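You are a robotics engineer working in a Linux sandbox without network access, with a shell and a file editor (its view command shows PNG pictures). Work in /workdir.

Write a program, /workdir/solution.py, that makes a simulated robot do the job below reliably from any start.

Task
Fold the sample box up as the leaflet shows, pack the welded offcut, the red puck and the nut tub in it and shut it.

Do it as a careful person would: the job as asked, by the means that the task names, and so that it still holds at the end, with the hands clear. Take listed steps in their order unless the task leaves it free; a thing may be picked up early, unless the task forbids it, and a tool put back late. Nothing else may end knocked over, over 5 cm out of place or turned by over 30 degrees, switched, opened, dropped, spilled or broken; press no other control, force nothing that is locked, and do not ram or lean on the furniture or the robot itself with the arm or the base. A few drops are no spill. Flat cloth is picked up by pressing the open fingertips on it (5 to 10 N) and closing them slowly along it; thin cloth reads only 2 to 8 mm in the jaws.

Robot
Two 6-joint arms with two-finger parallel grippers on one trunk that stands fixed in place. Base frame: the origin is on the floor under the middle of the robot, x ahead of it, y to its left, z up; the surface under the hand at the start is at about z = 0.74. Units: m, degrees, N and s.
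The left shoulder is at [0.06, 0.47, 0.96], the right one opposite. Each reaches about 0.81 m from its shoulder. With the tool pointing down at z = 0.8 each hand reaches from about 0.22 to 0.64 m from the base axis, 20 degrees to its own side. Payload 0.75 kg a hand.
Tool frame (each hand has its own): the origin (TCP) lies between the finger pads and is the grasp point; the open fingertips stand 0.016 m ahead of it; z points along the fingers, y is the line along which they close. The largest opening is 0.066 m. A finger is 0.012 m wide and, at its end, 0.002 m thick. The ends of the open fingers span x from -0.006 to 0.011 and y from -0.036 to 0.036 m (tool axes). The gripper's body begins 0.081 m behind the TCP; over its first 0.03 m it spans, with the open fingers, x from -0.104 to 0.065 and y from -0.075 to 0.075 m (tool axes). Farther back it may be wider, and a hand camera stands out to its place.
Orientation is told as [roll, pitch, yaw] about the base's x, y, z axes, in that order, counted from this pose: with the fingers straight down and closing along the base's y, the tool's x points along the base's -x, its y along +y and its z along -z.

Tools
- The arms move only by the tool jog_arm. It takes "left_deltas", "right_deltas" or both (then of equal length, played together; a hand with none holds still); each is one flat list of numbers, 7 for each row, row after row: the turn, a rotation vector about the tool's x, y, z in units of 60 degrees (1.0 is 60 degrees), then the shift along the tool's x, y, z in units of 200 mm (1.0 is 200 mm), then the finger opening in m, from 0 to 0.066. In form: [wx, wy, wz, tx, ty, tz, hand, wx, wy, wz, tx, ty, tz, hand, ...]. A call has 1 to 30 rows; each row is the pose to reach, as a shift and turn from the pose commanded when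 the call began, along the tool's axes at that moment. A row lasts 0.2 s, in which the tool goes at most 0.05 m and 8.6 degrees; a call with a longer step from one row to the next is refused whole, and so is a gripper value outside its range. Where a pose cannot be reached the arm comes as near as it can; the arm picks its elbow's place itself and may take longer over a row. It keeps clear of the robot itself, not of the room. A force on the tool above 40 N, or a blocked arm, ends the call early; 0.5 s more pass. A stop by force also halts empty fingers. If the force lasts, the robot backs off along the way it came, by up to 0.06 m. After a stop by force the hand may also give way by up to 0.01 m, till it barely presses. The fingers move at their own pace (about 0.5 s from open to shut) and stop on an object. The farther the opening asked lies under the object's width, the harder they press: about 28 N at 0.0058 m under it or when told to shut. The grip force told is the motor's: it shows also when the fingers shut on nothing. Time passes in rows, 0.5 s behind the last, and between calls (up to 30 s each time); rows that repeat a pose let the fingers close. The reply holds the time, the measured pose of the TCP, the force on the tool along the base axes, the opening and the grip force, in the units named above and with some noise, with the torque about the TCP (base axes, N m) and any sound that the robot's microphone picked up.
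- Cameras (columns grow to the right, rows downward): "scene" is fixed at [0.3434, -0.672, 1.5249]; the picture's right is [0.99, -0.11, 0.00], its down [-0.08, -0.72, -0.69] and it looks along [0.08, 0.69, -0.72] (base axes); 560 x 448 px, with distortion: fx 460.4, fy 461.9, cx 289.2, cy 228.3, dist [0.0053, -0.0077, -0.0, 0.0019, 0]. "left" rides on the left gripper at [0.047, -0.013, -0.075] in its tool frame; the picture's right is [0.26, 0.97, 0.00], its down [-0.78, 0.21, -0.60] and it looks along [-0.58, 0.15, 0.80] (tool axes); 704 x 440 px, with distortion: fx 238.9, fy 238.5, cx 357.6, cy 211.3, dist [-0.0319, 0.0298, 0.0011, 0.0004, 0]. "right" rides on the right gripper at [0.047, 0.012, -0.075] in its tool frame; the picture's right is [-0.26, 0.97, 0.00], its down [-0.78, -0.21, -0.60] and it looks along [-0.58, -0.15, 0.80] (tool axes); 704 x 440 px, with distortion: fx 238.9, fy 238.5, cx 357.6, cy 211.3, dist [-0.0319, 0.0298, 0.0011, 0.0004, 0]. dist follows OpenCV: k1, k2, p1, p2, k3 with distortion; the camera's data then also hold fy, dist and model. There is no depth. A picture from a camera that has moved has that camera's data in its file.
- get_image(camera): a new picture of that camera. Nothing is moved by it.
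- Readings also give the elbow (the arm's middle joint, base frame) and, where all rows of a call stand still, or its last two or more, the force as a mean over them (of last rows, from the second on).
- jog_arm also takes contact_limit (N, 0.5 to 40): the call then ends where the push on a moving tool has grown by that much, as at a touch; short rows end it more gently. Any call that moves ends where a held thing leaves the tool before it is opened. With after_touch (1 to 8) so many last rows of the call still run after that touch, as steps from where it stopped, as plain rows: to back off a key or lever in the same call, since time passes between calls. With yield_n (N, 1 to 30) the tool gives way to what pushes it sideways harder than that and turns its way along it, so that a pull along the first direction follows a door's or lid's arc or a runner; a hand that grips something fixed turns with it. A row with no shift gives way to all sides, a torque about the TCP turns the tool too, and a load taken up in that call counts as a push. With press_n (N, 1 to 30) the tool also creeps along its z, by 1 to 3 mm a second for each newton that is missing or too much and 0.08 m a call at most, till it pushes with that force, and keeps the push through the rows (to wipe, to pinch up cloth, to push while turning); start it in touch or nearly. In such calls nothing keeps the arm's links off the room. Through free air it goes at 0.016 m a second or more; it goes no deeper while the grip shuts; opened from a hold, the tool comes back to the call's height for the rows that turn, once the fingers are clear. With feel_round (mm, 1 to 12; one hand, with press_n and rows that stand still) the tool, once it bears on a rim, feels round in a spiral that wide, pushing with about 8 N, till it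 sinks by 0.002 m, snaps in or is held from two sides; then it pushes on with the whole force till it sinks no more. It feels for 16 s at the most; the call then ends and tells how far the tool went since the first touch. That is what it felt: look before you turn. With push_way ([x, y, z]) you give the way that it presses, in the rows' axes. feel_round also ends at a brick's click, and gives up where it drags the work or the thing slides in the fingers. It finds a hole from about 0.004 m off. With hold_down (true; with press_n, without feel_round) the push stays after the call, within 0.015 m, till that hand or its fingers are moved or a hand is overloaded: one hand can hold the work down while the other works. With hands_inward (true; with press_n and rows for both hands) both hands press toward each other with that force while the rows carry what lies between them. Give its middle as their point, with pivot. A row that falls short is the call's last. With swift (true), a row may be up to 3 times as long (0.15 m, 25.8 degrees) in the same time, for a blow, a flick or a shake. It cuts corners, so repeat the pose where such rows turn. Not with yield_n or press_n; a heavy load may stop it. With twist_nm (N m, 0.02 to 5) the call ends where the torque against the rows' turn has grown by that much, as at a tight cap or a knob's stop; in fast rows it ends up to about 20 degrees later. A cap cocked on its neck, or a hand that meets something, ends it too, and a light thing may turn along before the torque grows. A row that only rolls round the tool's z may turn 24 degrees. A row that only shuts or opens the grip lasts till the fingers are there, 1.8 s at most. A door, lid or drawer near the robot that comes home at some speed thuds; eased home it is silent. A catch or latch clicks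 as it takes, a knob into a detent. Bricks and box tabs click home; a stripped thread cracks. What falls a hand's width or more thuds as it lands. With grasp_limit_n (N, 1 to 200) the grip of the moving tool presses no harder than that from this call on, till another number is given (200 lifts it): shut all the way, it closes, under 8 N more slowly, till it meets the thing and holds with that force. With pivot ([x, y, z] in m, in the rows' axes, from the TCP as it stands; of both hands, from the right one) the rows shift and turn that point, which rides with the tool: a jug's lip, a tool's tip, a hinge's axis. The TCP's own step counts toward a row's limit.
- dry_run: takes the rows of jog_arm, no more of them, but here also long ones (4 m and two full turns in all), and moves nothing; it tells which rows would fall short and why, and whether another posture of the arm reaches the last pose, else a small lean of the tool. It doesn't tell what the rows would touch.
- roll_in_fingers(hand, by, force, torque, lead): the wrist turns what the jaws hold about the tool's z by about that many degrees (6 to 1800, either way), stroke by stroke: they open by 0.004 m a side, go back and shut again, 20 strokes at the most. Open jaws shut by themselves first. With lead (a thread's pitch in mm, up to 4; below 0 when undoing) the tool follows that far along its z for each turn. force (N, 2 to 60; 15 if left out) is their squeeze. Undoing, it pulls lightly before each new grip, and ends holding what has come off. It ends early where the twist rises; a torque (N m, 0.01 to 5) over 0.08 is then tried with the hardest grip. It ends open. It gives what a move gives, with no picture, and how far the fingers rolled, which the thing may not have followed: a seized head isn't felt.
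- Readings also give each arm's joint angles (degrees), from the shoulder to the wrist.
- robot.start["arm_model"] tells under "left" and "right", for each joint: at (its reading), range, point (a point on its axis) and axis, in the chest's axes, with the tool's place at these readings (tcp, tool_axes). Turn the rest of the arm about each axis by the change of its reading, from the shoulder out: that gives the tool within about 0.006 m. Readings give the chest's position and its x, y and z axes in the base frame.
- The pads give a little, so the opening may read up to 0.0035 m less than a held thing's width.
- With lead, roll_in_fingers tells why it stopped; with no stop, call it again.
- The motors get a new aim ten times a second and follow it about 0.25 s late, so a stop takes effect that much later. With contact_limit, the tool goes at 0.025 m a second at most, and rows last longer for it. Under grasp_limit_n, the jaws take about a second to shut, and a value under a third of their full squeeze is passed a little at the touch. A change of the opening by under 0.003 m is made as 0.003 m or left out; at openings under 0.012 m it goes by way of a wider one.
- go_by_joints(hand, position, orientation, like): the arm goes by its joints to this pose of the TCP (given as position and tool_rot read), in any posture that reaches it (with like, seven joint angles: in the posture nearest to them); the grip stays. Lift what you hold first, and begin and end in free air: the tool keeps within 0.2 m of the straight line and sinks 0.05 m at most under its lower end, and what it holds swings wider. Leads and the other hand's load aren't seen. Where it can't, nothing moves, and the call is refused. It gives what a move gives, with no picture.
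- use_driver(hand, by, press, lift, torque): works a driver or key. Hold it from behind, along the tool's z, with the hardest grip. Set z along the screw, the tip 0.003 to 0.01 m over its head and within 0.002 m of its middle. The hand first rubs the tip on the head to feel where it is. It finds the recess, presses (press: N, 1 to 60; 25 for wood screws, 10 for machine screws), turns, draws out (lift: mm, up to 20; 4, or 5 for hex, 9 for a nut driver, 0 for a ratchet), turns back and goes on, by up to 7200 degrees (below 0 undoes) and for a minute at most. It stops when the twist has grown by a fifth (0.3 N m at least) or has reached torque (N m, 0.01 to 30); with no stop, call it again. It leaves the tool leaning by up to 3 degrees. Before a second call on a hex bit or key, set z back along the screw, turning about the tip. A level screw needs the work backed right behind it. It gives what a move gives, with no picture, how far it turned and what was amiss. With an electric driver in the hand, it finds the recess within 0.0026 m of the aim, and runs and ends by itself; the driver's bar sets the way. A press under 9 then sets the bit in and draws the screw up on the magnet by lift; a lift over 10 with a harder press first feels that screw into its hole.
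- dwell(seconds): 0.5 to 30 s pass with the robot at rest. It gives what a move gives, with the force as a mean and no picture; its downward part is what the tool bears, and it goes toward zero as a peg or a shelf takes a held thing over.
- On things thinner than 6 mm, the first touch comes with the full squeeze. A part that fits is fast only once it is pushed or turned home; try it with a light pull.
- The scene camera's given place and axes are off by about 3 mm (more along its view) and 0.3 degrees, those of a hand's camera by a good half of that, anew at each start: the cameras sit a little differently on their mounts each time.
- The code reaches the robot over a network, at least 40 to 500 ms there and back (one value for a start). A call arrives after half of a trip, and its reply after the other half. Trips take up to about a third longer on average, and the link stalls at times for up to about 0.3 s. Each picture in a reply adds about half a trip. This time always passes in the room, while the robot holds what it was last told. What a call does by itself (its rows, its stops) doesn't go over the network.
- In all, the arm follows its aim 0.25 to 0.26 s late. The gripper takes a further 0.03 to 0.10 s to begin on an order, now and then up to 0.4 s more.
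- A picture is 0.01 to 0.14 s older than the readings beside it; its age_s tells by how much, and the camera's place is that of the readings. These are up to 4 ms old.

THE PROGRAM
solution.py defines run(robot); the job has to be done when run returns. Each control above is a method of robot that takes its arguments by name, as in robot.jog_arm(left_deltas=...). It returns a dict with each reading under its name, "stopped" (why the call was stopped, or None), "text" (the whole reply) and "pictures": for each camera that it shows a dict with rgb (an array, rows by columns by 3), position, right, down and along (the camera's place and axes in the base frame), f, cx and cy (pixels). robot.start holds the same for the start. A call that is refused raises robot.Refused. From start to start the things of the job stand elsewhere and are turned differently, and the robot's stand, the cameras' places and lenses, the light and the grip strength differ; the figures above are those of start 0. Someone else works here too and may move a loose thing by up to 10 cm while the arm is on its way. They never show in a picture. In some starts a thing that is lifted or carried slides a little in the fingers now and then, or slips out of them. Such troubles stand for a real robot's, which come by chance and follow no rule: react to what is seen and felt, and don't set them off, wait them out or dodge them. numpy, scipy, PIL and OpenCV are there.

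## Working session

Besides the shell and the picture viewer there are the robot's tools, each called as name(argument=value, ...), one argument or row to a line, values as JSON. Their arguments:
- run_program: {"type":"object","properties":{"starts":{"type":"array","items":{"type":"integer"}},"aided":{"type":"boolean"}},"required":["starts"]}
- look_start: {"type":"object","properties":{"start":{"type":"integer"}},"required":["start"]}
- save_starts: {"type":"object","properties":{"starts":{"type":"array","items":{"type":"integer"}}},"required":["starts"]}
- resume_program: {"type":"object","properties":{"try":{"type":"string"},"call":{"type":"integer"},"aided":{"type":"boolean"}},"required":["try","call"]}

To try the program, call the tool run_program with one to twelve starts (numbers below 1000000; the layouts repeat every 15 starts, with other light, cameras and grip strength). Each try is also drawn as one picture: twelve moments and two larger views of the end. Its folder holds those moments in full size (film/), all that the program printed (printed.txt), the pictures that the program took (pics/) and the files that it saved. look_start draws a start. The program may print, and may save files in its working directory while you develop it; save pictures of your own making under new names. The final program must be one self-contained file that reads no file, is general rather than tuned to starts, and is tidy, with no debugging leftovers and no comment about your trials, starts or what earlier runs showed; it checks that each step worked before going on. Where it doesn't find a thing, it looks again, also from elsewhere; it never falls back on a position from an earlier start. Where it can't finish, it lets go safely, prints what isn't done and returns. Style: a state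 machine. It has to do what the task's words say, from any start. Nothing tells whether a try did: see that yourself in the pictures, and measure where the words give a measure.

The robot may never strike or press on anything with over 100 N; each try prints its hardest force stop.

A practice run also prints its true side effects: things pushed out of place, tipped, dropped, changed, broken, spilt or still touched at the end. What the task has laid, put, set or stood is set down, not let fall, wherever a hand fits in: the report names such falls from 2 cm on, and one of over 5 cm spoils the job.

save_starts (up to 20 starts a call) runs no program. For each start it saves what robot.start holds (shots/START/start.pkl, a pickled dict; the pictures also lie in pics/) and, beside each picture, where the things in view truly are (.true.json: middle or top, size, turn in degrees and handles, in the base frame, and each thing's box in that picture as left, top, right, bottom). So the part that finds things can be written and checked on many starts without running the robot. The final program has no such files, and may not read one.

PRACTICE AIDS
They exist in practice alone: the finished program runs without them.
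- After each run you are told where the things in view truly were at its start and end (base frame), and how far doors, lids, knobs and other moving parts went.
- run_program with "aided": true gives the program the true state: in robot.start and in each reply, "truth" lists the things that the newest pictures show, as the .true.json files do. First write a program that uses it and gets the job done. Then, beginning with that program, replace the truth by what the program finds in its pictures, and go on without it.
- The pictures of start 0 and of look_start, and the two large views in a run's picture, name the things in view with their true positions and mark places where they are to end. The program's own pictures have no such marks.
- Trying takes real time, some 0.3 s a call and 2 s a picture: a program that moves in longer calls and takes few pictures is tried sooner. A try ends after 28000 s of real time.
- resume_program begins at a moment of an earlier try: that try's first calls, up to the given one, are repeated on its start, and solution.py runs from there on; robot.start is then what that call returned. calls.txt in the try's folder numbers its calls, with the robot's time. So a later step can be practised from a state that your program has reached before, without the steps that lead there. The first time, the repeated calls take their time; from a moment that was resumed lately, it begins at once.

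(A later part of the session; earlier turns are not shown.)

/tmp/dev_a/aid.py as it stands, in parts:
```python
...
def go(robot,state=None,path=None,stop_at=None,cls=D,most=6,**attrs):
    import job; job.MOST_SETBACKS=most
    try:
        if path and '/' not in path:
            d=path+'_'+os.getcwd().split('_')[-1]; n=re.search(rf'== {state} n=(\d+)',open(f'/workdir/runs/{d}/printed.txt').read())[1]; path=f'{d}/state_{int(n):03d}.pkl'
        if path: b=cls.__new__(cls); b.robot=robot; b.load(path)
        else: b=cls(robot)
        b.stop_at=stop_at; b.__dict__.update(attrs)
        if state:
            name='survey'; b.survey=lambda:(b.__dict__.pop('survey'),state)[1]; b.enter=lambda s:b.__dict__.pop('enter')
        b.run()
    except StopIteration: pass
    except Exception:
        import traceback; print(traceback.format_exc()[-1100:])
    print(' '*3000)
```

```bash
cd /workdir; sed -n 873,1160p solution.py
```

```text
    return Aim.tip(point - normal * (corners @ normal).min(), R, opening, finger, push)


# ---------------------------------------------------------------- finding things by their outlines


def morph(mask, operation, size):
    return cv2.morphologyEx(mask.astype(np.uint8), operation, cv2.getStructuringElement(cv2.MORPH_ELLIPSE, (size, size))) > 0


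def blobs(mask, least):
    """The columns and rows of each connected part of a mask that has at least so many pixels, the largest first."""
    _, labels, stats, _ = cv2.connectedComponentsWithStats(mask.astype(np.uint8))
    areas = stats[:, cv2.CC_STAT_AREA]
    return [np.argwhere(labels == number)[:, ::-1] for number in np.argsort(-areas) if number and areas[number] >= least]


def robot_pixels(view):
    """The dark parts of a picture that reach in from its border."""
    labels = cv2.connectedComponents(morph(is_gripper(view.rgb), cv2.MORPH_CLOSE, 3).astype(np.uint8))[1]
    return morph(np.isin(labels, np.setdiff1d(np.r_[labels[0], labels[-1], labels[:, 0], labels[:, -1]], 0)), cv2.MORPH_DILATE, 5)


def evidence(view, colour):
    """For each pixel: 1 where it has a colour, -1 where it has another, and 0 where the robot or a label may hide it."""
    smooth = cv2.blur(view.rgb, (3, 3))
    own = colour(smooth)
    against = is_green(smooth) | ~(is_colourless(smooth) | morph(own, cv2.MORPH_DILATE, 5)) if colour in (is_red, is_yellow) else True
    return np.where(robot_pixels(view), 0, np.where(own, 1, -1 * against)).astype(np.float32)


def posed(points, pose):
    return points @ rot(Z * pose[3]).T + pose[:3]


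def silhouette(view, solids, pose):
    mask = np.zeros(view.rgb.shape[:2], np.uint8)
    for points in solids:
        corners = (16 * view.project(posed(points, pose))).clip(-1e5, 1e5).astype(np.int32)
        cv2.fillConvexPoly(mask, cv2.convexHull(corners), 1, shift=4)
    return mask


def climb(score, x, steps, halvings):
    """Pattern search for the x with the highest score."""
    x = np.array(x, float)
    top = score(x)
    for halving in range(halvings):
        moves = np.r_[steps, -steps] / 2 ** halving
        for _ in range(12):
            scores = [score(x + move) for move in moves]
            if max(scores) <= top:
                break
            x, top = x + moves[np.argmax(scores)], max(scores)
    return x, top


def match(view, values, solids, starts, steps):
    """The pose (x, y, z, heading) at which some solids cover the evidence best, and how sure that is, up to 1."""
    def score(pose):
        mask = silhouette(view, solids, pose)
        return cv2.mean(values, mask)[0] * cv2.countNonZero(mask)
    pose, _ = max((climb(score, start, steps, 1) for start in starts), key=lambda found: found[1])
    pose, top = climb(score, pose, steps / 2, 3)
    mask = silhouette(view, solids, pose)
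    area = cv2.countNonZero(mask) + 1
    rim = morph(mask, cv2.MORPH_DILATE, 2 * int(2 + np.sqrt(area) / 12) + 1) & ~morph(mask, cv2.MORPH_DILATE, 3)
    return pose, top / area - (values[rim] > 0).sum() / (rim.sum() + 1)


def in_work_area(point):
    return 170 < point[0] < 740 and abs(point[1]) < 560


def seek_box(view, angles):
    """The pose that best explains the largest patch of card in a view, or None."""
    values = evidence(view, is_card)
    solids = [np.c_[PANELS[name].outline, np.full(len(PANELS[name].outline), CARD)] @ R.T + t
              for name, (R, t) in place_panels(angles).items()]
    middle = np.concatenate(solids).mean(0)
    for pixels in blobs(morph(values > 0, cv2.MORPH_OPEN, 3), 800):
        spot = view.on_level([pixels.mean(0)], TABLE + middle[2])[0]
        if in_work_area(spot):
            starts = [(*(spot - rot(Z * heading) @ middle)[:2], TABLE, heading) for heading in range(0, 360, 30)]
            return match(view, values, solids, starts, np.diag([16.0, 16, 0, 10])[[0, 1, 3]])[0]
    return None


def disc(radius, *levels):
    return np.array([(radius * cos(a), radius * sin(a), z) for a in range(0, 360, 15) for z in levels])


def block(*spans):
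    return np.array(list(itertools.product(*spans)), float)


class Item:
    """A thing to pack. Its pose is the place of its foot and the heading of its length; the fingers take it by its width."""

    def __init__(self, name, colour, solids, sure):
        self.name, self.colour, self.solids, self.sure = name, colour, solids, sure
        self.length, self.width, self.height = np.concatenate(solids).max(0) * [2, 2, 1]
        self.round = len(solids) == 1
        self.pose = None   # while it stands on the table
        self.seat = None   # its pose in the box's axes, once it is packed

    def fit(self, view, pose, values=None):
        """The pose near a given one at which a view shows the item, and how sure that is (1 is sure enough)."""
        starts = [pose + vec(0, 0, 0, turn) for turn in ((0,) if self.round else range(0, 180, 30))]
        steps = np.diag([4.0, 4, 0, 10])[[0, 1] if self.round else [0, 1, 3]]
        pose, quality = match(view, evidence(view, self.colour) if values is None else values, self.solids, starts, steps)
        return pose, quality / self.sure

    def seek(self, view, level):
        """The places in a view where the item may be, standing at a level, each with how sure that is."""
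        values = evidence(view, self.colour)
        mask = values > 0 if self.round else morph(values > 0, cv2.MORPH_OPEN, 3)
        for pixels in blobs(morph(mask, cv2.MORPH_CLOSE, 5), 25)[:12]:
            pose = vec(*view.on_level([pixels.mean(0)], level + 0.7 * self.height)[0, :2], level, 0)
            area = cv2.contourArea(cv2.convexHull(pixels.astype(np.int32)))
            around = view.colours(view.project(posed(disc(48, 0), pose)))
            if in_work_area(pose) and 0.35 < area / (silhouette(view, self.solids, pose).sum() + 1) < 2.5 \
                    and (self.round or (is_green(around) | is_card(around)).mean() > 0.6):
                yield self.fit(view, pose, values)

    def spheres(self, pose):
        centres = block((12 - self.length / 2, self.length / 2 - 12), (12 - self.width / 2, self.width / 2 - 12), (11, self.height - 11))
        return np.c_[posed(centres, pose), np.full(len(centres), 11.0 if self.round else 13.0)]


def things_to_pack():
    channel = [block((-25, 25), (-20, 20), (0, 3))] + [block((-25, 25), (17 * s, 20 * s), (0, 22)) for s in (1, -1)]
    return [Item('welded offcut', is_colourless, channel, 0.4),
            Item('red puck', is_red, [disc(20, 0, 20)], 0.4),
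            Item('nut tub', is_yellow, [disc(21, 21, 26)], 0.25)]


class Table:
    """The outline of the table's top, and of the leaflet that stands on it, from some views."""

    def __init__(self, views):
        cells = np.stack(np.meshgrid(np.arange(150, 900, 5.0), np.arange(-750, 750, 5.0), TABLE, indexing='ij'), -1)[:, :, 0]
        green, white = np.zeros((2, *cells.shape[:2]), bool)
        for view in views:
            colours = view.colours(view.project(cells)) * ((cells - view.eye) @ view.axes[:, 2] > 50)[..., None]
            green |= morph(is_green(colours), cv2.MORPH_OPEN, 3)
            white |= is_colourless(colours) & (colours.min(-1) > 110)

        def patches(mask, least):
            return [cells[pixels[:, 1], pixels[:, 0], :2].astype(np.float32) for pixels in blobs(mask, least)]
        if not patches(green, 300):
            raise Trouble('the table is not to be seen')
        self.outline = cv2.convexHull(np.concatenate(patches(green, 300)))
        within = np.reshape([self.margin(cell) > 25 for cell in cells.reshape(-1, 3)], green.shape)
        sheets = patches(morph(morph(white & ~green, cv2.MORPH_CLOSE, 7), cv2.MORPH_OPEN, 7) & within, 300)
        self.leaflet = cv2.convexHull(sheets[0] if sheets else np.float32([(900, 0)]))
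        corners = self.leaflet[:, 0]
        foot = [a + (b - a) * share for a, b in zip(corners, np.roll(corners, -1, 0)) for share in shares(np.linalg.norm(b - a) / 20)]
        self.obstacles = np.array([(x + 12 + 0.2 * z, y, TABLE + z, 16) for x, y in foot if x < 720 for z in range(8, 190, 28)]).reshape(-1, 4)

    def margin(self, point):
        """How far within the table's edge a point lies."""
        return cv2.pointPolygonTest(self.outline, (float(point[0]), float(point[1])), True)

    def is_free(self, point, room=0):
        """Whether a point lies on the table, so far from its edge and from the leaflet."""
        return self.margin(point) > room and cv2.pointPolygonTest(self.leaflet, (float(point[0]), float(point[1])), True) < -room


# The angles at which creases that follow each other may come to rest.
STRIP, STRIP_SHAPES = ('front', 'top', 'inner'), ((4, 0, 0), (28, 0, 0), (51, 5, 3), (51, 32, 8), (51, 54, 22),
                                                  (51, 30, 62), (51, 56, 57), (28, 56, 57), (89, 78, 100))
COVER, COVER_SHAPES = ('back', 'lid', 'flap'), ((22, 0, 52), (42, 3, 52), (45, 24, 52), (48, 45, 45), (86.5, 96, 83))


class Eyes(Body):
    """Keeps track of where the box and the things to pack are."""

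    def __init__(self, robot):
        super().__init__(robot)
        self.items, self.table = things_to_pack(), None
        self.belief.mount = {hand: calibrate_mount(hand, robot.start['pictures'][hand], OPEN) for hand in HANDS}

    def absorb(self, views, name=None, guesses=()):
        """Bring the belief up to date with some views; a crease's angle is sought from each of the guesses."""
        trials = []
        for doubt in (0, 1):
            trial = self.belief.copy()
            trial.loosen(12 * doubt, 4 * doubt)
            trial.doubt(4 * doubt)
            if name:
                trial.guess(views, name, guesses)
            fitting, sought, _ = trial.absorb_all(views)
            trials.append(((fitting + 3) / (sought + 4) - 0.05 * doubt, trial))
            if trials[-1][0] > 0.7:
                break
        share, trial = max(trials, key=lambda entry: entry[0])
        if share < 0.45:
            raise Trouble('the box does not look as it should')
        self.belief.adopt(trial)
        for view in views:
            self.belief.seat(view)

    def look(self, *cameras):
        views = [self.view(camera) for camera in cameras]
        self.absorb(views)
        return views[0]

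    def box_trials(self, views, shape):
        """Counts of edge points and beliefs for a box with its lid in some shape: first where it was, then wherever a view has card."""
        def fitted(place, first):
            trial = guess.copy()
            trial.reset(PLACE, place, [20, 20, 6])
            return *trial.absorb_all([first] + [view for view in views if view is not first])[:2], trial
        guess = self.belief.copy()
        for name, angle in zip(COVER, shape):
            guess.expect(name, angle, 6)
        yield fitted(guess.x[PLACE], views[0])
        for view in views:
            guess.seat(view)
            pose = seek_box(view, guess.angles)
            if pose is not None:
                yield fitted(pose[[0, 1, 3]], view)
                yield fitted(vec(*posed(vec(0, 90, 0), pose)[:2], pose[3] + 180), view)

    def find_box(self, views):
        """Find the box anywhere in some views, with its creases about as they were and its lid anyhow. Returns whether it was found."""
        searches = [self.box_trials(views, shape) for shape in (COVER_SHAPES if self.belief.angle('back') > 14 else [()])]
        trials = [next(search) for search in searches]
        if all(fitting < 0.85 * sought + 30 for fitting, sought, _ in trials):
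            trials = [max([trial, *search], key=lambda entry: entry[0]) for trial, search in zip(trials, searches)]
        fitting, sought, trial = max(trials, key=lambda entry: 3 * entry[0] - 2 * entry[1])
        if fitting < 0.5 * sought + 30:
            return False
        self.belief.adopt(trial)
        for view in views:
            self.belief.seat(view)
        return True

    def find_creases(self, views):
        """Seek anew the angle of each crease whose panels the views do not show where they should be."""
        belief = self.belief
        belief.loosen(4, 2)
        for name in HINGES:
            if name in belief.locked or name in STRIP[1:]:
                continue
            names = STRIP if name == 'front' else (name,)
            support, share, kept = belief.try_angles(views, {crease: belief.angle(crease) for crease in names})
            trials = [(support + 5, share, kept)]
            if share < (0.9 if name == 'front' else 0.6):
                guesses = STRIP_SHAPES if name == 'front' else [(angle,) for angle in range(0, 100, 16)]
                trials += [belief.try_angles(views, dict(zip(names, guess))) for guess in guesses]
            for crease in names:
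                belief.expect(crease, max(trials, key=lambda trial: trial[0])[2].angle(crease), 5)
        self.absorb(views)

    def find_items(self, views, items):
        """Find things on the table or in the box. Returns those that are not to be seen."""
        missing = []
        for item in sorted(items, key=lambda item: not item.round):
            others = [self.whereabouts(thing) for thing in self.items if thing is not item and thing.round and thing not in missing
                      and self.whereabouts(thing) is not None and not item.round]
            sightings = [(pose, sure) for view in views for pose, sure in item.seek(view, TABLE)
                         if sure > 1 and self.table.is_free(pose) and all(np.linalg.norm((pose - place)[:2]) > 30 for place in others)]
            if not sightings:
                missing.append(item)
                continue
            votes = [sure + sum(more for place, more in sightings if np.linalg.norm((pose - place)[:2]) < 20) for pose, sure in sightings]
            self.note(item, sightings[np.argmax(votes)][0])
        return missing

    def note(self, item, pose):
        """Remember where an item stands: on the table, or in the box."""
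        spot = self.belief.to_box(pose[:3])
        if abs(spot[0]) < 84 and abs(spot[1]) < 59:
            item.pose, item.seat = None, vec(*spot[:2], CARD, pose[3] - self.belief.x[5])
        else:
            item.pose, item.seat = vec(*pose[:2], TABLE, pose[3]), None

    def in_box(self, seat):
        return vec(*self.belief.to_world(seat[:3]), seat[3] + self.belief.x[5])

    def whereabouts(self, item):
        return item.pose if item.seat is None else self.in_box(item.seat)


# ---------------------------------------------------------------- getting about, and moving the box
```

```bash
cd /workdir; sed -n 1161,1500p solution.py
```

```text
PRESS = 19.0      # holds the card down whichever way the joints' friction acts
HOLD = 15.0       # holds a pinched wall down
GAPE = 58.0       # the opening with which the fingers go down over a wall
AMPLE = 12.0      # so much room to every limit is enough
NO_PUSH = np.zeros(3)
NOTHING = np.zeros((0, 4))


def surface_points(number, spacing=11):
    grid = np.mgrid[-121:121:spacing, -141:233:spacing].reshape(2, -1).T
    grid = grid[inside(PANELS[NAMES[number]].outline, grid)]
    return np.r_[np.c_[grid, np.full(len(grid), CARD / 2)], EDGE_POINT[EDGE_PANEL == number][::2]]


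SURFACE = {name: surface_points(number) for number, name in enumerate(NAMES)}


def kind(name):
    return name if isinstance(name, str) else name[0]


def outward(name):
    """The way from a panel's crease to its far edge on the flat blank."""
    return np.cross(Z, PANELS[name].axis)


def depth(name):
    """How far a panel reaches from its crease."""
    return ((PANELS[name].outline - PANELS[name].pivot[:2]) @ outward(name)[:2]).max()


def crease_spots(name, beyond=0.0):
    """Places along a crease at which to work on it, so far beyond it."""
    places = {'side': (0, -35, 35), 'wing': (160, 145, 175), 'front ear': (98,), 'back ear': (101,)}.get(kind(name), (0, -40, 40))
    along = abs(PANELS[name].axis) * (name[1] if 'ear' in kind(name) else 1)
    return [PANELS[name].pivot * [1, 1, 0] + along * place + outward(name) * beyond for place in places]


def parked(hand):
    side = np.sign(SHOULDER[hand][1])
    return Aim([330, side * 330, 980], rot(Z * -side * 30) @ FINGERS_DOWN, OPEN)


def carried(aim, before, after):
    """The aim that lies to the box after a change as it did before."""
    return Aim(after.to_world(before.to_box(aim.p)), after.axes @ before.axes.T @ aim.R, aim.opening, aim.push)


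def leaning(hand, point, lean, swing=0.0):
    """Tool axes with the wrist leaned from over a point toward the shoulder, or `swing` beside that way."""
    way = point - SHOULDER[hand]
    return rot(Z * (atan2(way[1], way[0]) + swing)) @ rot(-Y * lean) @ FINGERS_DOWN


def swept(hand, aims):
    """The room that an arm takes on its way down to the first of some aims, through them, and up from the last."""
    return np.concatenate([arm_spheres(hand, aim) for aim in (aims[0].but(Z * 45), *aims, aims[-1].but(Z * 45))])


def ranked(options):
    """The options (room, cost, plan) that have room, the best mix of room and cost first."""
    return sorted((option for option in options if option[0] > 0), key=lambda option: option[1] - min(option[0], 30) - 2 * min(option[0], 10))


def paired(first, second, plan):
    """The option that needs two others, one for each hand."""
    room = min(first[0], second[0], 30)
    return room, first[1] + second[1] + room - (min(first[0], 30) + min(second[0], 30)) / 2, plan


class Hands(Eyes):
    """Finds room for the hands, takes them from place to place, and lays the box where a step needs it."""

    def __init__(self, robot):
        super().__init__(robot)
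        self.surroundings = NOTHING
        self.setbacks = 0      # in the present step; each makes the choice of how to do it more varied
        self.chance = np.random.default_rng(0)

    def angle(self, name):
        return self.belief.angle(name)

    def take_stock(self, but=None):
        """Note what there is to keep clear of, besides the box."""
        loose = [item.spheres(item.pose) for item in self.items if item.pose is not None and item is not but]
        self.surroundings = np.concatenate([self.table.obstacles, *loose])

    def card_points(self, angles=None, without=None):
        placed = place_panels({**self.belief.angles, **(angles or {})}, self.belief.origin, self.belief.axes)
        points = np.concatenate([SURFACE[name] @ R.T + t for name, (R, t) in placed.items() if without not in chain(name)])
        return np.c_[points, np.full(len(points), CARD / 2)]

    def box_points(self, angles=None, without=None):
        """What stands up of the box or lies in it, as spheres."""
        points = self.card_points(angles, without)
        packed = [item.spheres(self.in_box(item.seat)) for item in self.items if item.seat is not None]
        return np.concatenate([points[points[:, 2] > TABLE + 12], *packed])

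    def room(self, hand, aims, obstacles=NOTHING):
        """The least margin that some aims leave. Where a hand presses down, the table has to be
        under it; and between the aims, the forearm and the hand must not have to roll right round."""
        obstacles = np.r_[self.surroundings, obstacles]
        least, passed = np.inf, []
        for aim in aims:
            least = min(least, freedom(hand, aim, obstacles))
            if aim.push[2] < -8:
                least = min(least, 2 * (self.table.margin(aim.lowest_tip()) - 5))
            if least <= 0:
                return least
            passed.append(aim)
        return least if np.ptp([inverse(hand, aim.p, aim.R) for aim in passed], axis=0).max() < 200 else 0

    def choose(self, options, what):
        options = ranked((room, cost + self.chance.uniform(0, 8 * self.setbacks), plan) for room, cost, plan in options)
        if not options:
            raise Trouble(f'no room to {what}')
        return options[0][2]

    # ---- through free air

    def way_round(self, hand, start, goal):
        """The aim half way between two others that keeps the arm clear of the other one."""
        middle = way_between(hand, start, goal, 1, 1)[1](0.5)
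        obstacles = np.r_[self.surroundings, arm_spheres(other(hand), self.aim(other(hand)))]

        def gap(via):
            aims = [way_between(hand, *ends, 1, 1)[1](share) for ends in ((start, via), (goal, via)) for share in (0.3, 0.65, 1)]
            return min(15, *(gap_between(arm_spheres(hand, aim), obstacles) for aim in aims))
        back = unit((SHOULDER[hand] - middle.p) * [1, 1, 0])
        return max((within_reach(hand, middle.but(back * far + Z * high)) for far in (0, 50, 100) for high in (0, 50)), key=gap)

    def travel(self, goals):
        """Take the hands to the goals: up, across, and down."""
        height = self.card_points()[:, 2].max() + 45
        paths = {}
        for hand, goal in goals.items():
            up, over = (within_reach(hand, aim.but(Z * max(0, height - aim.lowest_tip()[2], TABLE + 60 - aim.lowest_tip()[2])))
                        for aim in (self.aim(hand).but(push=NO_PUSH), goal))
            paths[hand] = [up, self.way_round(hand, up, over), over, goal]
        self.move(paths, step=32, turn=7, stay=1, free=True, grasp_limit_n=200)

    def park(self, *hands):
        goals = {hand: parked(hand) for hand in hands if np.linalg.norm(self.aim(hand).p - parked(hand).p) > 20}
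        if goals:
            self.travel(goals)

    def approach(self, hand, aim, height):
        """Bring a hand over an aim and look; returns the aim, moved along with what the look has corrected."""
        before = self.belief.copy()
        self.travel({hand: within_reach(hand, aim.but(Z * height, push=NO_PUSH))})
        self.look(hand)
        return carried(aim, before, self.belief)

    def let_up(self, hand, lift=0.0):
        """Take a press off, and the fingers up by `lift`."""
        eased = self.aim(hand).but(push=NO_PUSH)
        self.move({hand: [eased, within_reach(hand, eased.but(Z * lift))]}, step=15, free=lift > 10, stay=1)

    def let_go(self, hand, opening=GAPE):
        self.move({hand: [self.aim(hand).but(opening=opening, push=NO_PUSH)]}, stay=2, grasp_limit_n=200)
        self.let_up(hand, 50)

    def withdraw(self):
        """Let go of whatever the hands hold or press, and draw them back the way the fingers point."""
        self.move({hand: [self.aim(hand).but(opening=max(self.arms[hand].opening + 6, 26), push=NO_PUSH)] for hand in HANDS},
                  stay=2, grasp_limit_n=200)
        for hand in sorted(HANDS, key=lambda hand: -self.aim(hand).p[2]):
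            aim = self.aim(hand)
            if aim.p[2] < TABLE + 200:
                self.move({hand: [within_reach(hand, aim.but(25 * Z - 35 * aim.R[:, 2]))]}, step=12, free=True)
            self.park(hand)

    # ---- pressing and pinching

    def plan_pin(self, hand, spots, obstacles):
        """The ways in which a hand's closed fingers can press on one of some spots of the flat card."""
        for spot, lean, swing, spin in itertools.product(spots, (0, 12, 22, 32, 42), (0, -25, 25, -50, 50), (0, -45, 45)):
            if lean or not swing:
                point = self.belief.to_world(spot + Z * CARD)
                aim = touch(point, leaning(hand, point, lean, swing) @ rot(Z * spin), 0, push=-Z * PRESS)
                yield self.room(hand, [aim, aim.but(Z * 45)], obstacles), 0.25 * lean + 0.05 * abs(swing) + 0.05 * abs(spin), aim

    def press(self, hand, aim):
        aim = self.approach(hand, aim, 45)
        eased = aim.but(push=NO_PUSH)
        self.reach({hand: eased.but(Z * 7)}, within=2.5, step=15)
        self.move({hand: [eased, aim]}, step=4, stay=1)

    def handles(self):
        """The raised side walls; or, while there is none, the raised ears."""
        return [name for name in HINGES if kind(name) == 'side' and self.angle(name) > 45] \
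            or [name for name in HINGES if 'ear' in kind(name) and self.angle(name) > 55 and self.angle(PANELS[name].parent) < 20]

    def pinch_aims(self, name, upright=False):
        """The ways in which a hand can take a raised wall, ear or wing by its faces, each with its cost."""
        across = self.belief.axes @ outward(name)
        spots = [spot + X * name[1] * 4 for spot in crease_spots(name)] if 'ear' in kind(name) else crease_spots(name)
        rolls = (0,) if upright or self.angle('front') > 70 else (0, 12, 24)
        for spot, lean, roll, flip in itertools.product(spots, range(-50, 51, 10), rolls, (1, -1)):
            point = self.belief.to_world(spot + Z * 6 + outward(name) * 4 * sin(roll))
            yield 0.25 * abs(lean) + 0.5 * roll, touch(point, tool_axes(across, lean, roll, flip), 0)

    def gaping(self, name, aim):
        """The open fingers before a pinch, set evenly about the panel however far that leans."""
        opened = aim.but(self.belief.axes @ outward(name) * depth(name) * cos(min(self.angle(name), 90)) / 2, GAPE, NO_PUSH)
        return opened.but(Z * (aim.fingertip() - opened.lowest_tip())[2])

    def descent(self, name, aim):
        return [self.gaping(name, aim).but(Z * height) for height in (0, 14, 28)]

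    def pinch(self, hand, name, aim):
        before = self.belief.copy()
        self.reach({hand: self.approach(hand, self.gaping(name, aim), 50)}, within=2, step=15)
        self.move({hand: [carried(aim, before, self.belief)]}, step=6, stay=2)
        if not 0.5 < self.arms[hand].opening < 9:
            raise Trouble('the fingers did not close on the card')

    def plan_hold(self, hand, wall, obstacles):
        return ranked((self.room(hand, [way.but(push=-Z * HOLD) for way in self.descent(wall, aim)], obstacles), cost, aim)
                      for cost, aim in self.pinch_aims(wall, upright=True))

    def hold(self, hand, wall, aim):
        """Hold a side wall upright, and the box down by it."""
        self.pinch(hand, wall, aim)
        lower = self.aim(hand).but(-Z * 3)
        self.move({hand: [lower, lower.but(push=-Z * HOLD)]}, stay=1)
        self.belief.expect(wall, 89, 3)
        self.belief.loosen(3, 2)

    # ---- laying the box where a step has room

    @contextlib.contextmanager
    def imagining(self, place):
        real, self.belief = self.belief, self.belief.at(place)
        try:
            yield
        finally:
            self.belief = real

    def clearance(self, place):
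        """How far the box at a place would be from touching anything, or from tipping off the table."""
        with self.imagining(place):
            points = self.card_points()
        return min(gap_between(points[::2], self.surroundings), self.table.margin(points.mean(0)) - 25)

    def slide_path(self, place):
        """Places on the way to another: shifting and turning together, or else one after the other."""
        along = np.linspace(0, 1, 7)
        early, late = np.minimum(2 * along, 1), np.maximum(2 * along - 1, 0)
        paths = [self.belief.x[PLACE] + np.c_[shift, shift, turn] * self.belief.way_to(place)
                 for shift, turn in ((along, along), (early, late), (late, early))]
        return max(paths, key=lambda path: min(8, *map(self.clearance, path[1:-1])))

    def plan_carry(self, path):
        obstacles, later = self.box_points(), [self.belief.at(place) for place in path[:0:-2]]
        for handle, hand in itertools.product(self.handles(), HANDS):
            for cost, aim in self.pinch_aims(handle):
                room = self.room(hand, self.descent(handle, aim), obstacles)
                if room > 0:
                    yield min(room, self.room(hand, (carried(aim, self.belief, step) for step in later))), cost, (hand, handle, aim)

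    def carry(self, place):
        """Slide the box by a handle to a place, or as far toward it as one grip allows."""
        belief, path = self.belief, self.slide_path(place)
        for count in (7, 5, 3):
            options = ranked(self.plan_carry(path[:count]))
            if options and options[0][0] > 4:
                break
        hand, handle, aim = self.choose(options, 'move the box')
        self.park(other(hand))
        self.pinch(hand, handle, aim)
        aims = [carried(self.aim(hand), belief, belief.at(step)) for step in path[:count]]
        self.move({hand: [aim.but(Z * 2) for aim in aims] + aims[-1:]}, step=12, turn=4, stay=1)
        belief.x[PLACE] = path[count - 1]
        belief.loosen(6, 4)
        self.let_go(hand)
        self.look(hand)

    def lies_at(self, place):
        way = self.belief.way_to(place)
        return np.linalg.norm(way[:2]) < 20 and abs(way[2]) < 7

    def find_place(self, plan, home):
        """The place nearest to a home at which a step has ample room, or else the one where it has the most."""
        def room_at(place):
            if self.clearance(place) < 2:
                return 0
            with self.imagining(place):
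                return max((option[0] for option in ranked(plan())[:3]), default=0)
        offsets = sorted(itertools.product((0, 15, 30, 50, -15), (0, -25, 25), (0, -10, 10)), key=lambda way: np.linalg.norm(vec(*way) * [1, 1, 2.5]))
        tried = []
        for place in [home + offset for offset in offsets]:
            for spot in [self.belief.x[PLACE]] * bool(self.lies_at(place) and not any(self.lies_at(spot) for _, spot in tried)) + [place]:
                tried.append((room_at(spot), spot))
                if tried[-1][0] >= AMPLE - 0.25 * len(tried):
                    return spot
        return max(tried, key=lambda entry: entry[0])[1]

    def prepare(self, plan, home, what):
        """Have the box lie where a step has room, and choose how to do the step there."""
        if home is not None:
            place = self.find_place(plan, home)
            for _ in range(4):
                way = self.belief.way_to(place)
                if np.linalg.norm(way[:2]) < 9 and abs(way[2]) < 4:
                    break
                self.carry(place)
        return self.choose(plan(), what)


# ---------------------------------------------------------------- folding

LEVEL = -2.0      # the roll at which one fingertip is on the card and the other just over the table
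UPRIGHTS = ('front', ('side', 1), ('side', -1), ('front ear', 1), ('front ear', -1))   # held by the double wall


def spring_back(angle):
    """Where a crease comes to rest after it was folded so far."""
    return 0.59 * (angle - 15)


class Straddle:
    """Folding a flap up with one hand: one finger pins the panel that the flap is hinged to, and the
    other takes the flap's edge along by friction while the hand rolls about the pinning fingertip."""

    def __init__(self, name, hand, spot, lean, flip):
        self.hand, self.spot, self.lean, self.flip = hand, spot, lean, flip
        self.outward, self.length = outward(name), depth(name)
        self.most, self.deepest = (38, 27) if 'ear' in kind(name) else (30, 14)
        self.begin_at(0)

    def begin_at(self, angle):
        self.start = max(angle, 0)
        self.inset = min(59.5 - self.length * cos(self.start) - 3 * sin(self.start), max(self.length + 3, 30))

    def aim(self, belief, roll, opening, lift=0.0, push=PRESS):
        R = tool_axes(belief.axes @ self.outward, self.lean, -roll, self.flip)
        pin = belief.to_world(self.spot - self.outward * self.inset + Z * (CARD + lift))
        return touch(pin, R, opening, -self.flip, -Z * push)
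```

```bash
cd /workdir; sed -n 1501,1812p solution.py
```

```text
    def edge(self, angle, short=0.0):
        """The flap's outer face at its edge, or `short` of it, from the pinning fingertip: outward and up."""
        radius = self.length - short
        return vec(self.inset + radius * cos(angle) + 1.5 * sin(angle), radius * sin(angle) - 1.5 - 1.5 * cos(angle))

    def grip(self, angle):
        """Roll and opening that bring the flap to an angle."""
        edge, bite = self.edge(angle), min(self.edge(self.start)[1] + CARD, self.deepest)
        roll = np.clip(atan2(edge[1], edge[0]) - np.degrees(np.arcsin(min(1, bite / np.linalg.norm(edge)))), LEVEL, self.most)
        if angle - roll > 90:
            roll = min(atan2(*self.edge(angle, bite)[::-1]), self.most)
            return roll, self.inset * (cos(roll) + sin(roll) * cos(angle - roll) / sin(angle - roll)) + 1.5
        return roll, edge @ [cos(roll), sin(roll)] - 0.1 * (edge @ [-sin(roll), cos(roll)])

    def stroke(self, belief, goal):
        """The aims of one stroke and the angle it gets to: the edge sticks to the pad until the flap is well ahead of the roll."""
        end = next(angle for angle in range(int(self.start), 181) if angle >= goal or self.grip(angle)[0] >= self.most)
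        if end - self.most > 58:
            end = goal
        grips = [self.grip(angle) for angle in np.linspace(self.start, end, int((end - self.start) / 7) + 2)]
        return [self.aim(belief, roll, max(opening - 4, 3)) for roll, opening in grips], end

    def outline(self, belief):
        return [self.aim(belief, LEVEL, OPEN, lift, 0) for lift in (0, 45)] + [self.aim(belief, self.most, opening) for opening in (OPEN, 3)]


def strip_point(front, top, inner, radius=26):
    """A point of the inner wall's outer face, so far from its crease, and the face's normal, in the box's axes."""
    def way(angle):
        return vec(0, -cos(angle), sin(angle))
    total = front + top + inner
    return PANELS['front'].pivot + 37.2 * way(front) + 6.7 * way(front + top) + radius * way(total) + 1.5 * way(total - 90), way(total - 90)


def floor_point(beyond, height):
    """A point so far outside the front wall's crease, and so high."""
    return vec(0, PANELS['front'].pivot[1] - beyond, height), Z


class Folder(Hands):
    """The ways of folding the blank."""

    # ---- a flap, with one hand

    def plan_straddle(self, name):
        obstacles = self.box_points(without=name)
        leans = (0, -10, 10, -18, 18, -25, 25, -32, 32)
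        for hand, (rank, spot), lean, flip in itertools.product(HANDS, enumerate(crease_spots(name)), leans, (1, -1)):
            fold = Straddle(name, hand, spot, lean, flip)
            yield self.room(hand, fold.outline(self.belief), obstacles), 0.6 * abs(lean) + 3 * (rank > 0), fold

    def straddle(self, name, goal, enough, home):
        """Fold a flap toward `goal`, stroke by stroke and a little farther each time, until it stays at `enough`."""
        fold = self.prepare(lambda: self.plan_straddle(name), home, f'fold the {kind(name)}')
        belief, hand, idle = self.belief, fold.hand, 0
        self.park(other(hand))
        fold.begin_at(self.angle(name))
        self.travel({hand: fold.aim(belief, LEVEL, OPEN, 45, 0)})
        self.look(hand)
        while idle < 3:
            fold.begin_at(self.angle(name))
            self.reach({hand: fold.aim(belief, LEVEL, OPEN, 8, 0)}, step=15)
            if fold.start < 15:
                self.look(hand)
            self.move({hand: [fold.aim(belief, LEVEL, OPEN, 0, 0), fold.aim(belief, LEVEL, OPEN)]}, step=4, stay=1)
            path, end = fold.stroke(belief, goal)
            self.move({hand: [fold.aim(belief, fold.grip(fold.start)[0], OPEN), path[0]]}, turn=4, step=5, stay=2, grasp_limit_n=9)
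            self.move({hand: path}, turn=4, step=5, stay=3, grasp_limit_n=9 if end < 100 else 22)
            away = path[-1].R[:, 1] * fold.flip
            eased, freed = path[-1].but(away * 5, push=NO_PUSH), path[-1].but(away * (OPEN - path[-1].opening) / 2 + Z * 2, OPEN, NO_PUSH)
            over = fold.aim(belief, LEVEL, OPEN, 22, 0)
            self.move({hand: [eased, freed, freed.but(Z * 10), over]}, step=8, stay=1, free=True, grasp_limit_n=200)
            views = [self.view(hand)]
            beside = within_reach(hand, over.but(Z * 28 + belief.axes @ fold.outward * 50))
            beside = beside if self.room(hand, [beside]) > -10 else over.but(Z * 28)
            self.move({hand: [over.but(Z * 24), beside]}, stay=1, free=True)
            belief.loosen(3, 1.5)
            self.absorb(views + [self.view(hand)], name, np.arange(fold.start, max(spring_back(end), fold.start) + 14, 11))
            if self.angle(name) >= enough:
                return
            self.move({hand: [over.but(Z * 24)]}, free=True)
            idle += self.angle(name) < fold.start + 4
            goal = min(goal + 5 * (end == goal), 176)
        raise Trouble(f'the {kind(name)} does not stay up')

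    # ---- a fresh crease, with both hands

    def swing(self, aim, name, angles, share):
        """The aims that carry a pinched point round a crease, with the hand taking a share of the turn."""
        pivot, axis = self.belief.to_world(PANELS[name].pivot), self.belief.axes @ PANELS[name].axis
        return [Aim(pivot + rot(axis * angle) @ (aim.p - pivot), rot(axis * angle * share) @ aim.R, aim.opening) for angle in angles]

    def swung_points(self, name, angle):
        pivot, axis = self.belief.to_world(PANELS[name].pivot), self.belief.axes @ PANELS[name].axis
        points = self.card_points(without=name)
        swung = pivot + (points[:, :3] - pivot) @ rot(axis * angle).T
        return np.r_[self.box_points(), np.c_[swung, points[:, 3]][swung[:, 2] > TABLE + 12]]

    def plan_bend(self, name, angle):
        lifted = name == 'back'
        spots = crease_spots(name, -45) + crease_spots(name, -57) if lifted else crease_spots(name, 7)
        flat, raised = self.box_points(), self.box_points({name: angle}) if lifted else self.swung_points(name, -angle)
        angles = np.linspace(0, angle if lifted else -angle, 9)
        handles = [('wing', 1), ('wing', -1)] if lifted else [handle for handle in self.handles() if name not in chain(handle)]
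        for hand in HANDS:
            grips = []
            for handle in handles:
                share = 0.8 if name == 'flap' else 0.7 if kind(handle) == 'side' and name != 'front' else 1.0
                for cost, aim in self.pinch_aims(handle):
                    room = self.room(hand, self.descent(handle, aim), flat)
                    if room > 0:
                        grips.append((min(room, self.room(hand, self.swing(aim, name, angles[4::4], share))), cost, (handle, aim, share)))
            for grip in ranked(grips)[:5:2]:
                handle, aim, share = grip[2]
                obstacles = np.r_[raised, swept(hand, self.swing(aim.but(opening=GAPE), name, angles[::2], share))]
                for pin in self.plan_pin(other(hand), spots, obstacles):
                    yield paired(grip, pin, (hand, handle, aim, angles, share, pin[2]))

    def bend(self, name, angle, home):
        """Break a crease: one hand pins the card on one side of it, and the other swings what is on its other side."""
        hand, handle, grip, angles, share, pin = self.prepare(lambda: self.plan_bend(name, angle), home, f'bend the {kind(name)}')
        belief, before = self.belief, self.belief.copy()
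        self.park(other(hand))
        self.pinch(hand, handle, grip)
        belief.loosen(3, 2)
        belief.expect(handle, 88, 8)
        self.press(other(hand), carried(pin, before, belief))
        path = self.swing(self.aim(hand), name, angles, share)
        self.move({hand: path}, step=12, turn=4, stay=1)
        self.move({hand: path[:2:-1] if angles[-1] > 0 else path[::-1]}, step=15, stay=1)
        self.let_go(hand)
        self.let_up(other(hand), 50)
        belief.expect(handle, before.angle(handle), 4)
        belief.loosen(4, 2)
        belief.expect(name, spring_back(angle) if angles[-1] > 0 else 10, 8)
        self.look(other(hand), hand)

    # ---- the ears

    def ear_path(self, hand, name, angles, lean, face):
        """The aims at which closed fingers touch an ear's outer (-1) or inner (1) face, with its wall upright."""
        def point(angle):
            R, t = place_panels({PANELS[name].parent: 90, name: angle}, self.belief.origin, self.belief.axes)[name]
            crease = PANELS[name].pivot[1]
            return R @ vec(name[1] * 116, crease + np.sign(crease) * 29, CARD / 2 + 10.5 * face) + t
        R = leaning(hand, point(70), lean)
        return [Aim.tip(point(angle) + R[:, 2] * 19, R, 0) for angle in angles]

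    def plan_ear(self, name, start, end):
        """The other hand holds the ear's wall; or either side wall, once the double wall ties them together."""
        wall, face = PANELS[name].parent, np.sign(start - end)
        obstacles, others = self.box_points({wall: 90}), self.box_points(without=wall)
        for hand in HANDS:
            paths = [(self.ear_path(hand, name, np.linspace(start, end, 4), lean, face), lean) for lean in range(0, 45, 6)]
            for push in ranked((self.room(hand, path, others), 0.5 * lean, (path, lean)) for path, lean in paths)[:3]:
                path, lean = push[2]
                for held in self.handles() if self.angle('front') > 70 else [wall]:
                    for hold in self.plan_hold(other(hand), held, np.r_[obstacles, swept(hand, path)]):
                        yield paired(push, hold, (hand, lean, held, hold[2]))

    def turn_ear(self, name, end, home):
        """Push an ear round with the side of the closed fingers."""
        belief, face = self.belief, 1 if end < self.angle(name) else -1
        start = self.angle(name) + 20 * face
        hand, lean, wall, hold = self.prepare(lambda: self.plan_ear(name, start, end), home, f'turn the {kind(name)}')
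        rest = self.angle(wall)

        def path(*angles):
            return self.ear_path(hand, name, angles, lean, face)
        self.park(hand)
        self.hold(other(hand), wall, hold)
        self.travel({hand: within_reach(hand, path(start)[0].but(Z * 40))})
        self.look(hand)
        self.reach({hand: path(start)[0]}, within=3, step=15)
        for part in np.array_split(np.linspace(start, end, 13)[1:], 3):
            self.shove({hand: path(*part)}, step=8)
        self.move({hand: path(end)}, stay=1)
        back = path(end + 48 * face)[0]
        self.move({hand: [back, within_reach(hand, back.but(Z * 45))]}, step=12, free=True)
        self.let_go(other(hand))
        belief.expect(wall, max(rest, 48), 6)
        belief.loosen(3, 2)
        self.absorb([self.view(hand), self.view(other(hand))], name, np.arange(-20, 50, 14) if face > 0 else np.arange(10, 100, 14))

    # ---- the double front wall

    def roll_path(self, side, flip, end_lean, front, top, inner):
        """The strokes that roll the front strip over from its angles at rest. One finger lifts it and leads it over the ears.
        The other pushes the wall on `side` upright, whose ear would be in the way, and then goes round to the front wall."""
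        axes, near = self.belief.axes, max(16 - 0.2 * inner, 3)

        def aim(spot, x, turn, roll, lean, opening):
            R = tool_axes(axes @ (X * side * cos(turn) - Y * sin(turn)), -side * lean, roll, flip)
            return touch(self.belief.to_world(spot[0] + X * side * x), R, opening, -flip, normal=axes @ spot[1])

        def both(angle, x, lean, second):
            spot = strip_point(91, max(angle, top), max(inner, 8), near)
            way = vec(*second) - spot[0] - X * x
            return aim(spot, x, atan2(-way[1], way[0]), atan2(-way[2], np.hypot(*way[:2])), lean, min(np.linalg.norm(way), OPEN))
        radius = near + 10 * (top + inner < 25)
        spots = [floor_point(98, 3), floor_point(73, 4)] if front < 25 else [strip_point(front - 20, top, inner, radius)]
        spots += [strip_point(angle, top, inner, radius) for angle in (20, 35, 50, 65, 80, 90) if angle > front - 5]
        lift = [aim(spot, 48, 0, 0, min(30, 22 + 2 * (len(spots) - 1 - k)), 0) for k, spot in enumerate(spots)]
        spread = [aim(strip_point(90, top, inner, (near + radius) / 2), 49, 0, 15, 14, 32), both(4, 50, 6, (104, -64, 27))]
        over = [both(*station) for station in (
            (4, 50, 8, (102, -40, 27)), (6, 32, 8, (82, -40, 27)), (20, 32, 8, (82, -38, 27)), (35, 32, 6, (85, -36, 27)),
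            (50, 33, 4, (86, -34, 27)), (65, 35, 2, (95, -32, 27)), (80, 37, 2, (100, -32, 26)), (93, 38, 4, (102, -32, 25)))]
        across = [aim(strip_point(90, 92, max(inner, 12), near + 2), x, turn, 10, 6 + (end_lean - 6) * turn / 90, opening)
                  for x, turn, opening in ((40, 30, OPEN), (42, 60, OPEN), (42, 90, OPEN), (42, 90, near + 18))]
        down = [aim(floor_point(beyond, height), 42, 90, roll, end_lean, opening) for beyond, height, roll, opening in (
            (-26, 27, 8, 32), (-25, 21, 5, 30), (-23, 16, 3, 27), (-23, 11, 0, 27), (-24, 4, 0, 28), (-3.5, 5, 0, 0))]
        return lift[0], [lift[k:k + 2] for k in range(1, len(lift), 2)] + [spread], [[aim] for aim in over + across], down

    def plan_roll(self, side, rests):
        for hand, flip, end_lean in itertools.product(HANDS, (1, -1), (10, 0, -10, -20, -30)):
            first, lift, over, down = self.roll_path(side, flip, end_lean, *rests)
            aims = sum(lift + over, [first]) + down
            roll = self.room(hand, aims), 0.2 * abs(end_lean)
            if roll[0] > 0:
                taken = np.r_[self.box_points({('side', -side): 90}), swept(hand, aims[::2])]
                for hold in self.plan_hold(other(hand), ('side', -side), taken)[:2]:
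                    yield paired(roll, hold, (hand, flip, end_lean, hold[2]))

    def roll_front(self, side, home):
        rests = [max(self.angle(name), 0) for name in ('front', 'top', 'inner')]
        hand, flip, end_lean, hold = self.prepare(lambda: self.plan_roll(side, rests), home, 'roll the front wall')

        def path():
            return self.roll_path(side, flip, end_lean, *rests)
        self.park(hand)
        self.hold(other(hand), ('side', -side), hold)
        self.travel({hand: within_reach(hand, path()[0].but(Z * 40, OPEN))})
        self.look(hand)
        self.reach({hand: path()[0]}, within=2, step=15)
        for stage, (top, inner) in enumerate(((max(rests[1], 6), max(rests[2], 5)), (92, max(rests[2], 14))), 1):
            for stroke in path()[stage]:
                self.shove({hand: stroke}, step=9)
            self.expect_wall(top, inner, 6, UPRIGHTS if stage > 1 else ('front', ('front ear', 1), ('front ear', -1)))
            self.belief.loosen(5, 2)
            with contextlib.suppress(Trouble):
                self.look(other(hand), hand)
        self.pinch_wall(hand, *path()[3])
        self.seat_tabs(hand)
        self.let_go(other(hand))
        self.belief.loosen(3, 2)
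        self.look(hand, other(hand))

    def pinch_wall(self, hand, *path):
        """Slide one finger down the inner wall to its foot, and pinch that toward the front wall."""
        *down, low, shut = path
        for aim in down:
            self.shove({hand: [aim]}, step=9)
        for wider in (0, 3, 6):
            wide = low.but(self.belief.axes[:, 1] * wider / 2, low.opening + wider)
            self.move({hand: [wide, wide.but(push=-Z * 9)]}, stay=1)
            self.move({hand: [wide]})
            self.move({hand: [shut]}, step=9, stay=1)
            if self.arms[hand].opening < 12:
                return
        raise Trouble('the inner wall does not fold in')

    def expect_wall(self, top, inner, spread, upright=UPRIGHTS):
        for name in upright:
            self.belief.expect(name, 89, spread / 2)
        self.belief.expect('top', top, spread)
        self.belief.expect('inner', inner, spread)

    def drag_down(self, hand):
        """Ease the pinch while the hand bears down, so that the fingers drag the inner wall's tabs into their slots."""
        pinched = self.aim(hand)
        for force in (10, 14, 18):
            self.move({hand: [pinched.but(push=-Z * force)]}, stay=1)
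            self.move({hand: [pinched.but(push=-Z * force)]}, stay=5, grasp_limit_n=2)
            if self.clicks >= 2:
                break
            self.move({hand: [pinched.but(opening=13), pinched.but(Z * 7, 13)]}, step=4, stay=1, grasp_limit_n=200)
            self.move({hand: [pinched.but(Z * 7)]}, stay=2)
        self.move({hand: [pinched.but(opening=opening) for opening in (12, 12, 15, 15, 19, 24, 30)]}, grasp_limit_n=200)
        self.let_up(hand, 55)

    def plan_seating(self, hand):
        """The ways to press on the double wall with the breadth of the fingertips across it."""
        obstacles = arm_spheres(other(hand), self.aim(other(hand)))
        for x, lean, roll, flip in itertools.product((0, -25, 25, -45, 45), (0, -8, 8), range(-30, 31, 10), (1, -1)):
            aim = touch(self.belief.to_world(vec(x, -54, 42)), tool_axes(self.belief.axes[:, 0], lean, roll, flip), 0, push=-Z * HOLD)
            yield self.room(hand, [aim, aim.but(Z * 30)], obstacles), 0.5 * abs(lean) + 0.2 * abs(roll) + 0.05 * abs(x), aim

    def press_down(self, hand):
        """Press on the top of the double wall until its tabs click into their slots."""
        self.expect_wall(72, 106, 3)
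        self.belief.loosen(3, 2)
        self.look(hand)
        self.press(hand, self.choose(self.plan_seating(hand), 'press the tabs in'))
        for force in (20, 26, 31):
            if self.clicks < 2:
                self.move({hand: [self.aim(hand).but(push=-Z * force)]}, stay=2)
        self.let_up(hand, 45)

    def seat_tabs(self, hand):
        self.drag_down(hand)
        if self.clicks < 2:
            self.press_down(hand)
        if self.clicks < 2:
            raise Trouble('the tabs have not clicked in')
        self.expect_wall(82, 97, 0.6)
        self.belief.locked = (*UPRIGHTS, 'top', 'inner')


# ---------------------------------------------------------------- the lid

LID_TORQUE = 140.0   # N mm that keep the lid's crease bending
LID_GRIP = 68.0      # how far from its crease the lid is pushed down
```

```bash
cd /workdir; cat dev/aid.py | sed -n 1,200p | grep -n "def \|most" | head -40; for d in runs/077_* runs/08[0134]_*; do grep -H -E "^[a-z_]+: " $d/printed.txt | cut -c1-170 | sed 's/runs\///; s/\/printed.txt//' ; done | head -50; echo; grep -h -i -E "stop" runs/083_*/printed.txt | cut -c1-140 | sed -E 's/[0-9]+/N/g' | sort | uniq -c | sort -rn | head
```

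```text
8:def short(k): return k if isinstance(k,str) else ''.join(w[0] for w in k[0].split()).upper()+'+-'[k[1]<0]
9:def I(v): return '['+' '.join(str(int(round(float(a)))) for a in v)+']'
10:def draw(belief,view,path):
18:    def call(self,control,**kw):
24:    def view(self,camera):
26:    def dump(self,views,name,**more):
31:    def saw(self,views,trial,shares):
36:    def saw_item(self,view,item,pose,sure,held=None):
42:    def true_angles(self): return {k:self.T[v]['now'] for k,v in TRUE.items() if v in self.T}
43:    def tell(self,what,room,cost,plan):
45:        def txt(p):
52:    def report(self,tag='',hand=None,est=False):
70:    def test_pinch(self,hand,shut):
73:    def track(self,hand,start=False):
80:    def mark(self,hand):
83:    def report_items(self):
89:    def show(self,*names,hands=HANDS):
92:    def enter(self,state):
95:    def save(self,state=''):
97:    def load(self,path): self.__dict__.update(pickle.load(open('/workdir/runs/'+path,'rb')))
99:def go(robot,state=None,path=None,stop_at=None,cls=D,most=6,**attrs):
100:    import job; job.MOST_SETBACKS=most
077_start49:roll_front_wall: stopped in row 1 (left hand): the held thing left the tool; the commanded pose is now the measured one
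077_start49:roll_front_wall: the box does not look as it should
077_start54:raise_handle: stopped in row 1 (left hand): the force on the tool passed its limit at 41 N (the readings are from after the stop); the comman
077_start54:raise_sides: stopped in row 14 (left hand): the held thing left the tool; the commanded pose is now the measured one
077_start54:roll_front_wall: the box does not look as it should
077_start54:roll_front_wall: stopped in row 1 (left hand): the force on the tool passed its limit at 40 N (the readings are from after the stop); the com
077_start55:raise_handle: stopped in row 2 (left hand): the force on the tool passed its limit at 46 N (the readings are from after the stop); the comman
077_start59:roll_front_wall: stopped in row 1 (right hand): the force on the tool passed its limit at 40 N (the readings are from after the stop); the co
077_start59:roll_front_wall: the box does not look as it should
081_start60:clear_table: the red puck is not where it was
081_start62:pack: the nut tub is not where it was
081_start65:shut: stopped in row 4 (left hand): the force on the tool passed its limit at 40 N (the readings are from after the stop); the commanded pose
081_start65:shut: no room to move the box
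081_start65:shut: no room to move the box
081_start65:shut: no room to move the box
081_start66:shut: the flap has not gone in
081_start66:shut: no room to move the box
081_start67:pack: the welded offcut is not where it was
083_start72:shut: the flap has not gone in
083_start73:clear_table: stopped in row 6 (right hand): the held thing left the tool; the commanded pose is now the measured one
083_start73:raise_sides: the left hand cannot reach [463.  37. 764.]
083_start74:fold_back_ears: the back ear does not stay in
083_start75:clear_table: the red puck is not where it was
083_start75:shut: the lid has not stayed shut
083_start78:raise_sides: the left hand cannot reach [461.  33. 764.]
083_start78:raise_sides: the left hand cannot reach [450.  32. 764.]
083_start80:fold_back_ears: the back ear does not stay in
083_start81:pack: the red puck is not where it was
083_start82:shut: the lid has not stayed shut
084_start90:clear_table: stopped in row 6 (right hand): the held thing left the tool; the commanded pose is now the measured one
084_start91:raise_back_wall: the box does not look as it should

      9    !! N stopped in row N (right hand): the held thing left the tool; the commanded pose is now the measured one
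      7    !! N stopped in row N (left hand): the held thing left the tool; the commanded pose is now the measured one
      1 clear_table: stopped in row N (right hand): the held thing left the tool; the commanded pose is now the measured one
```

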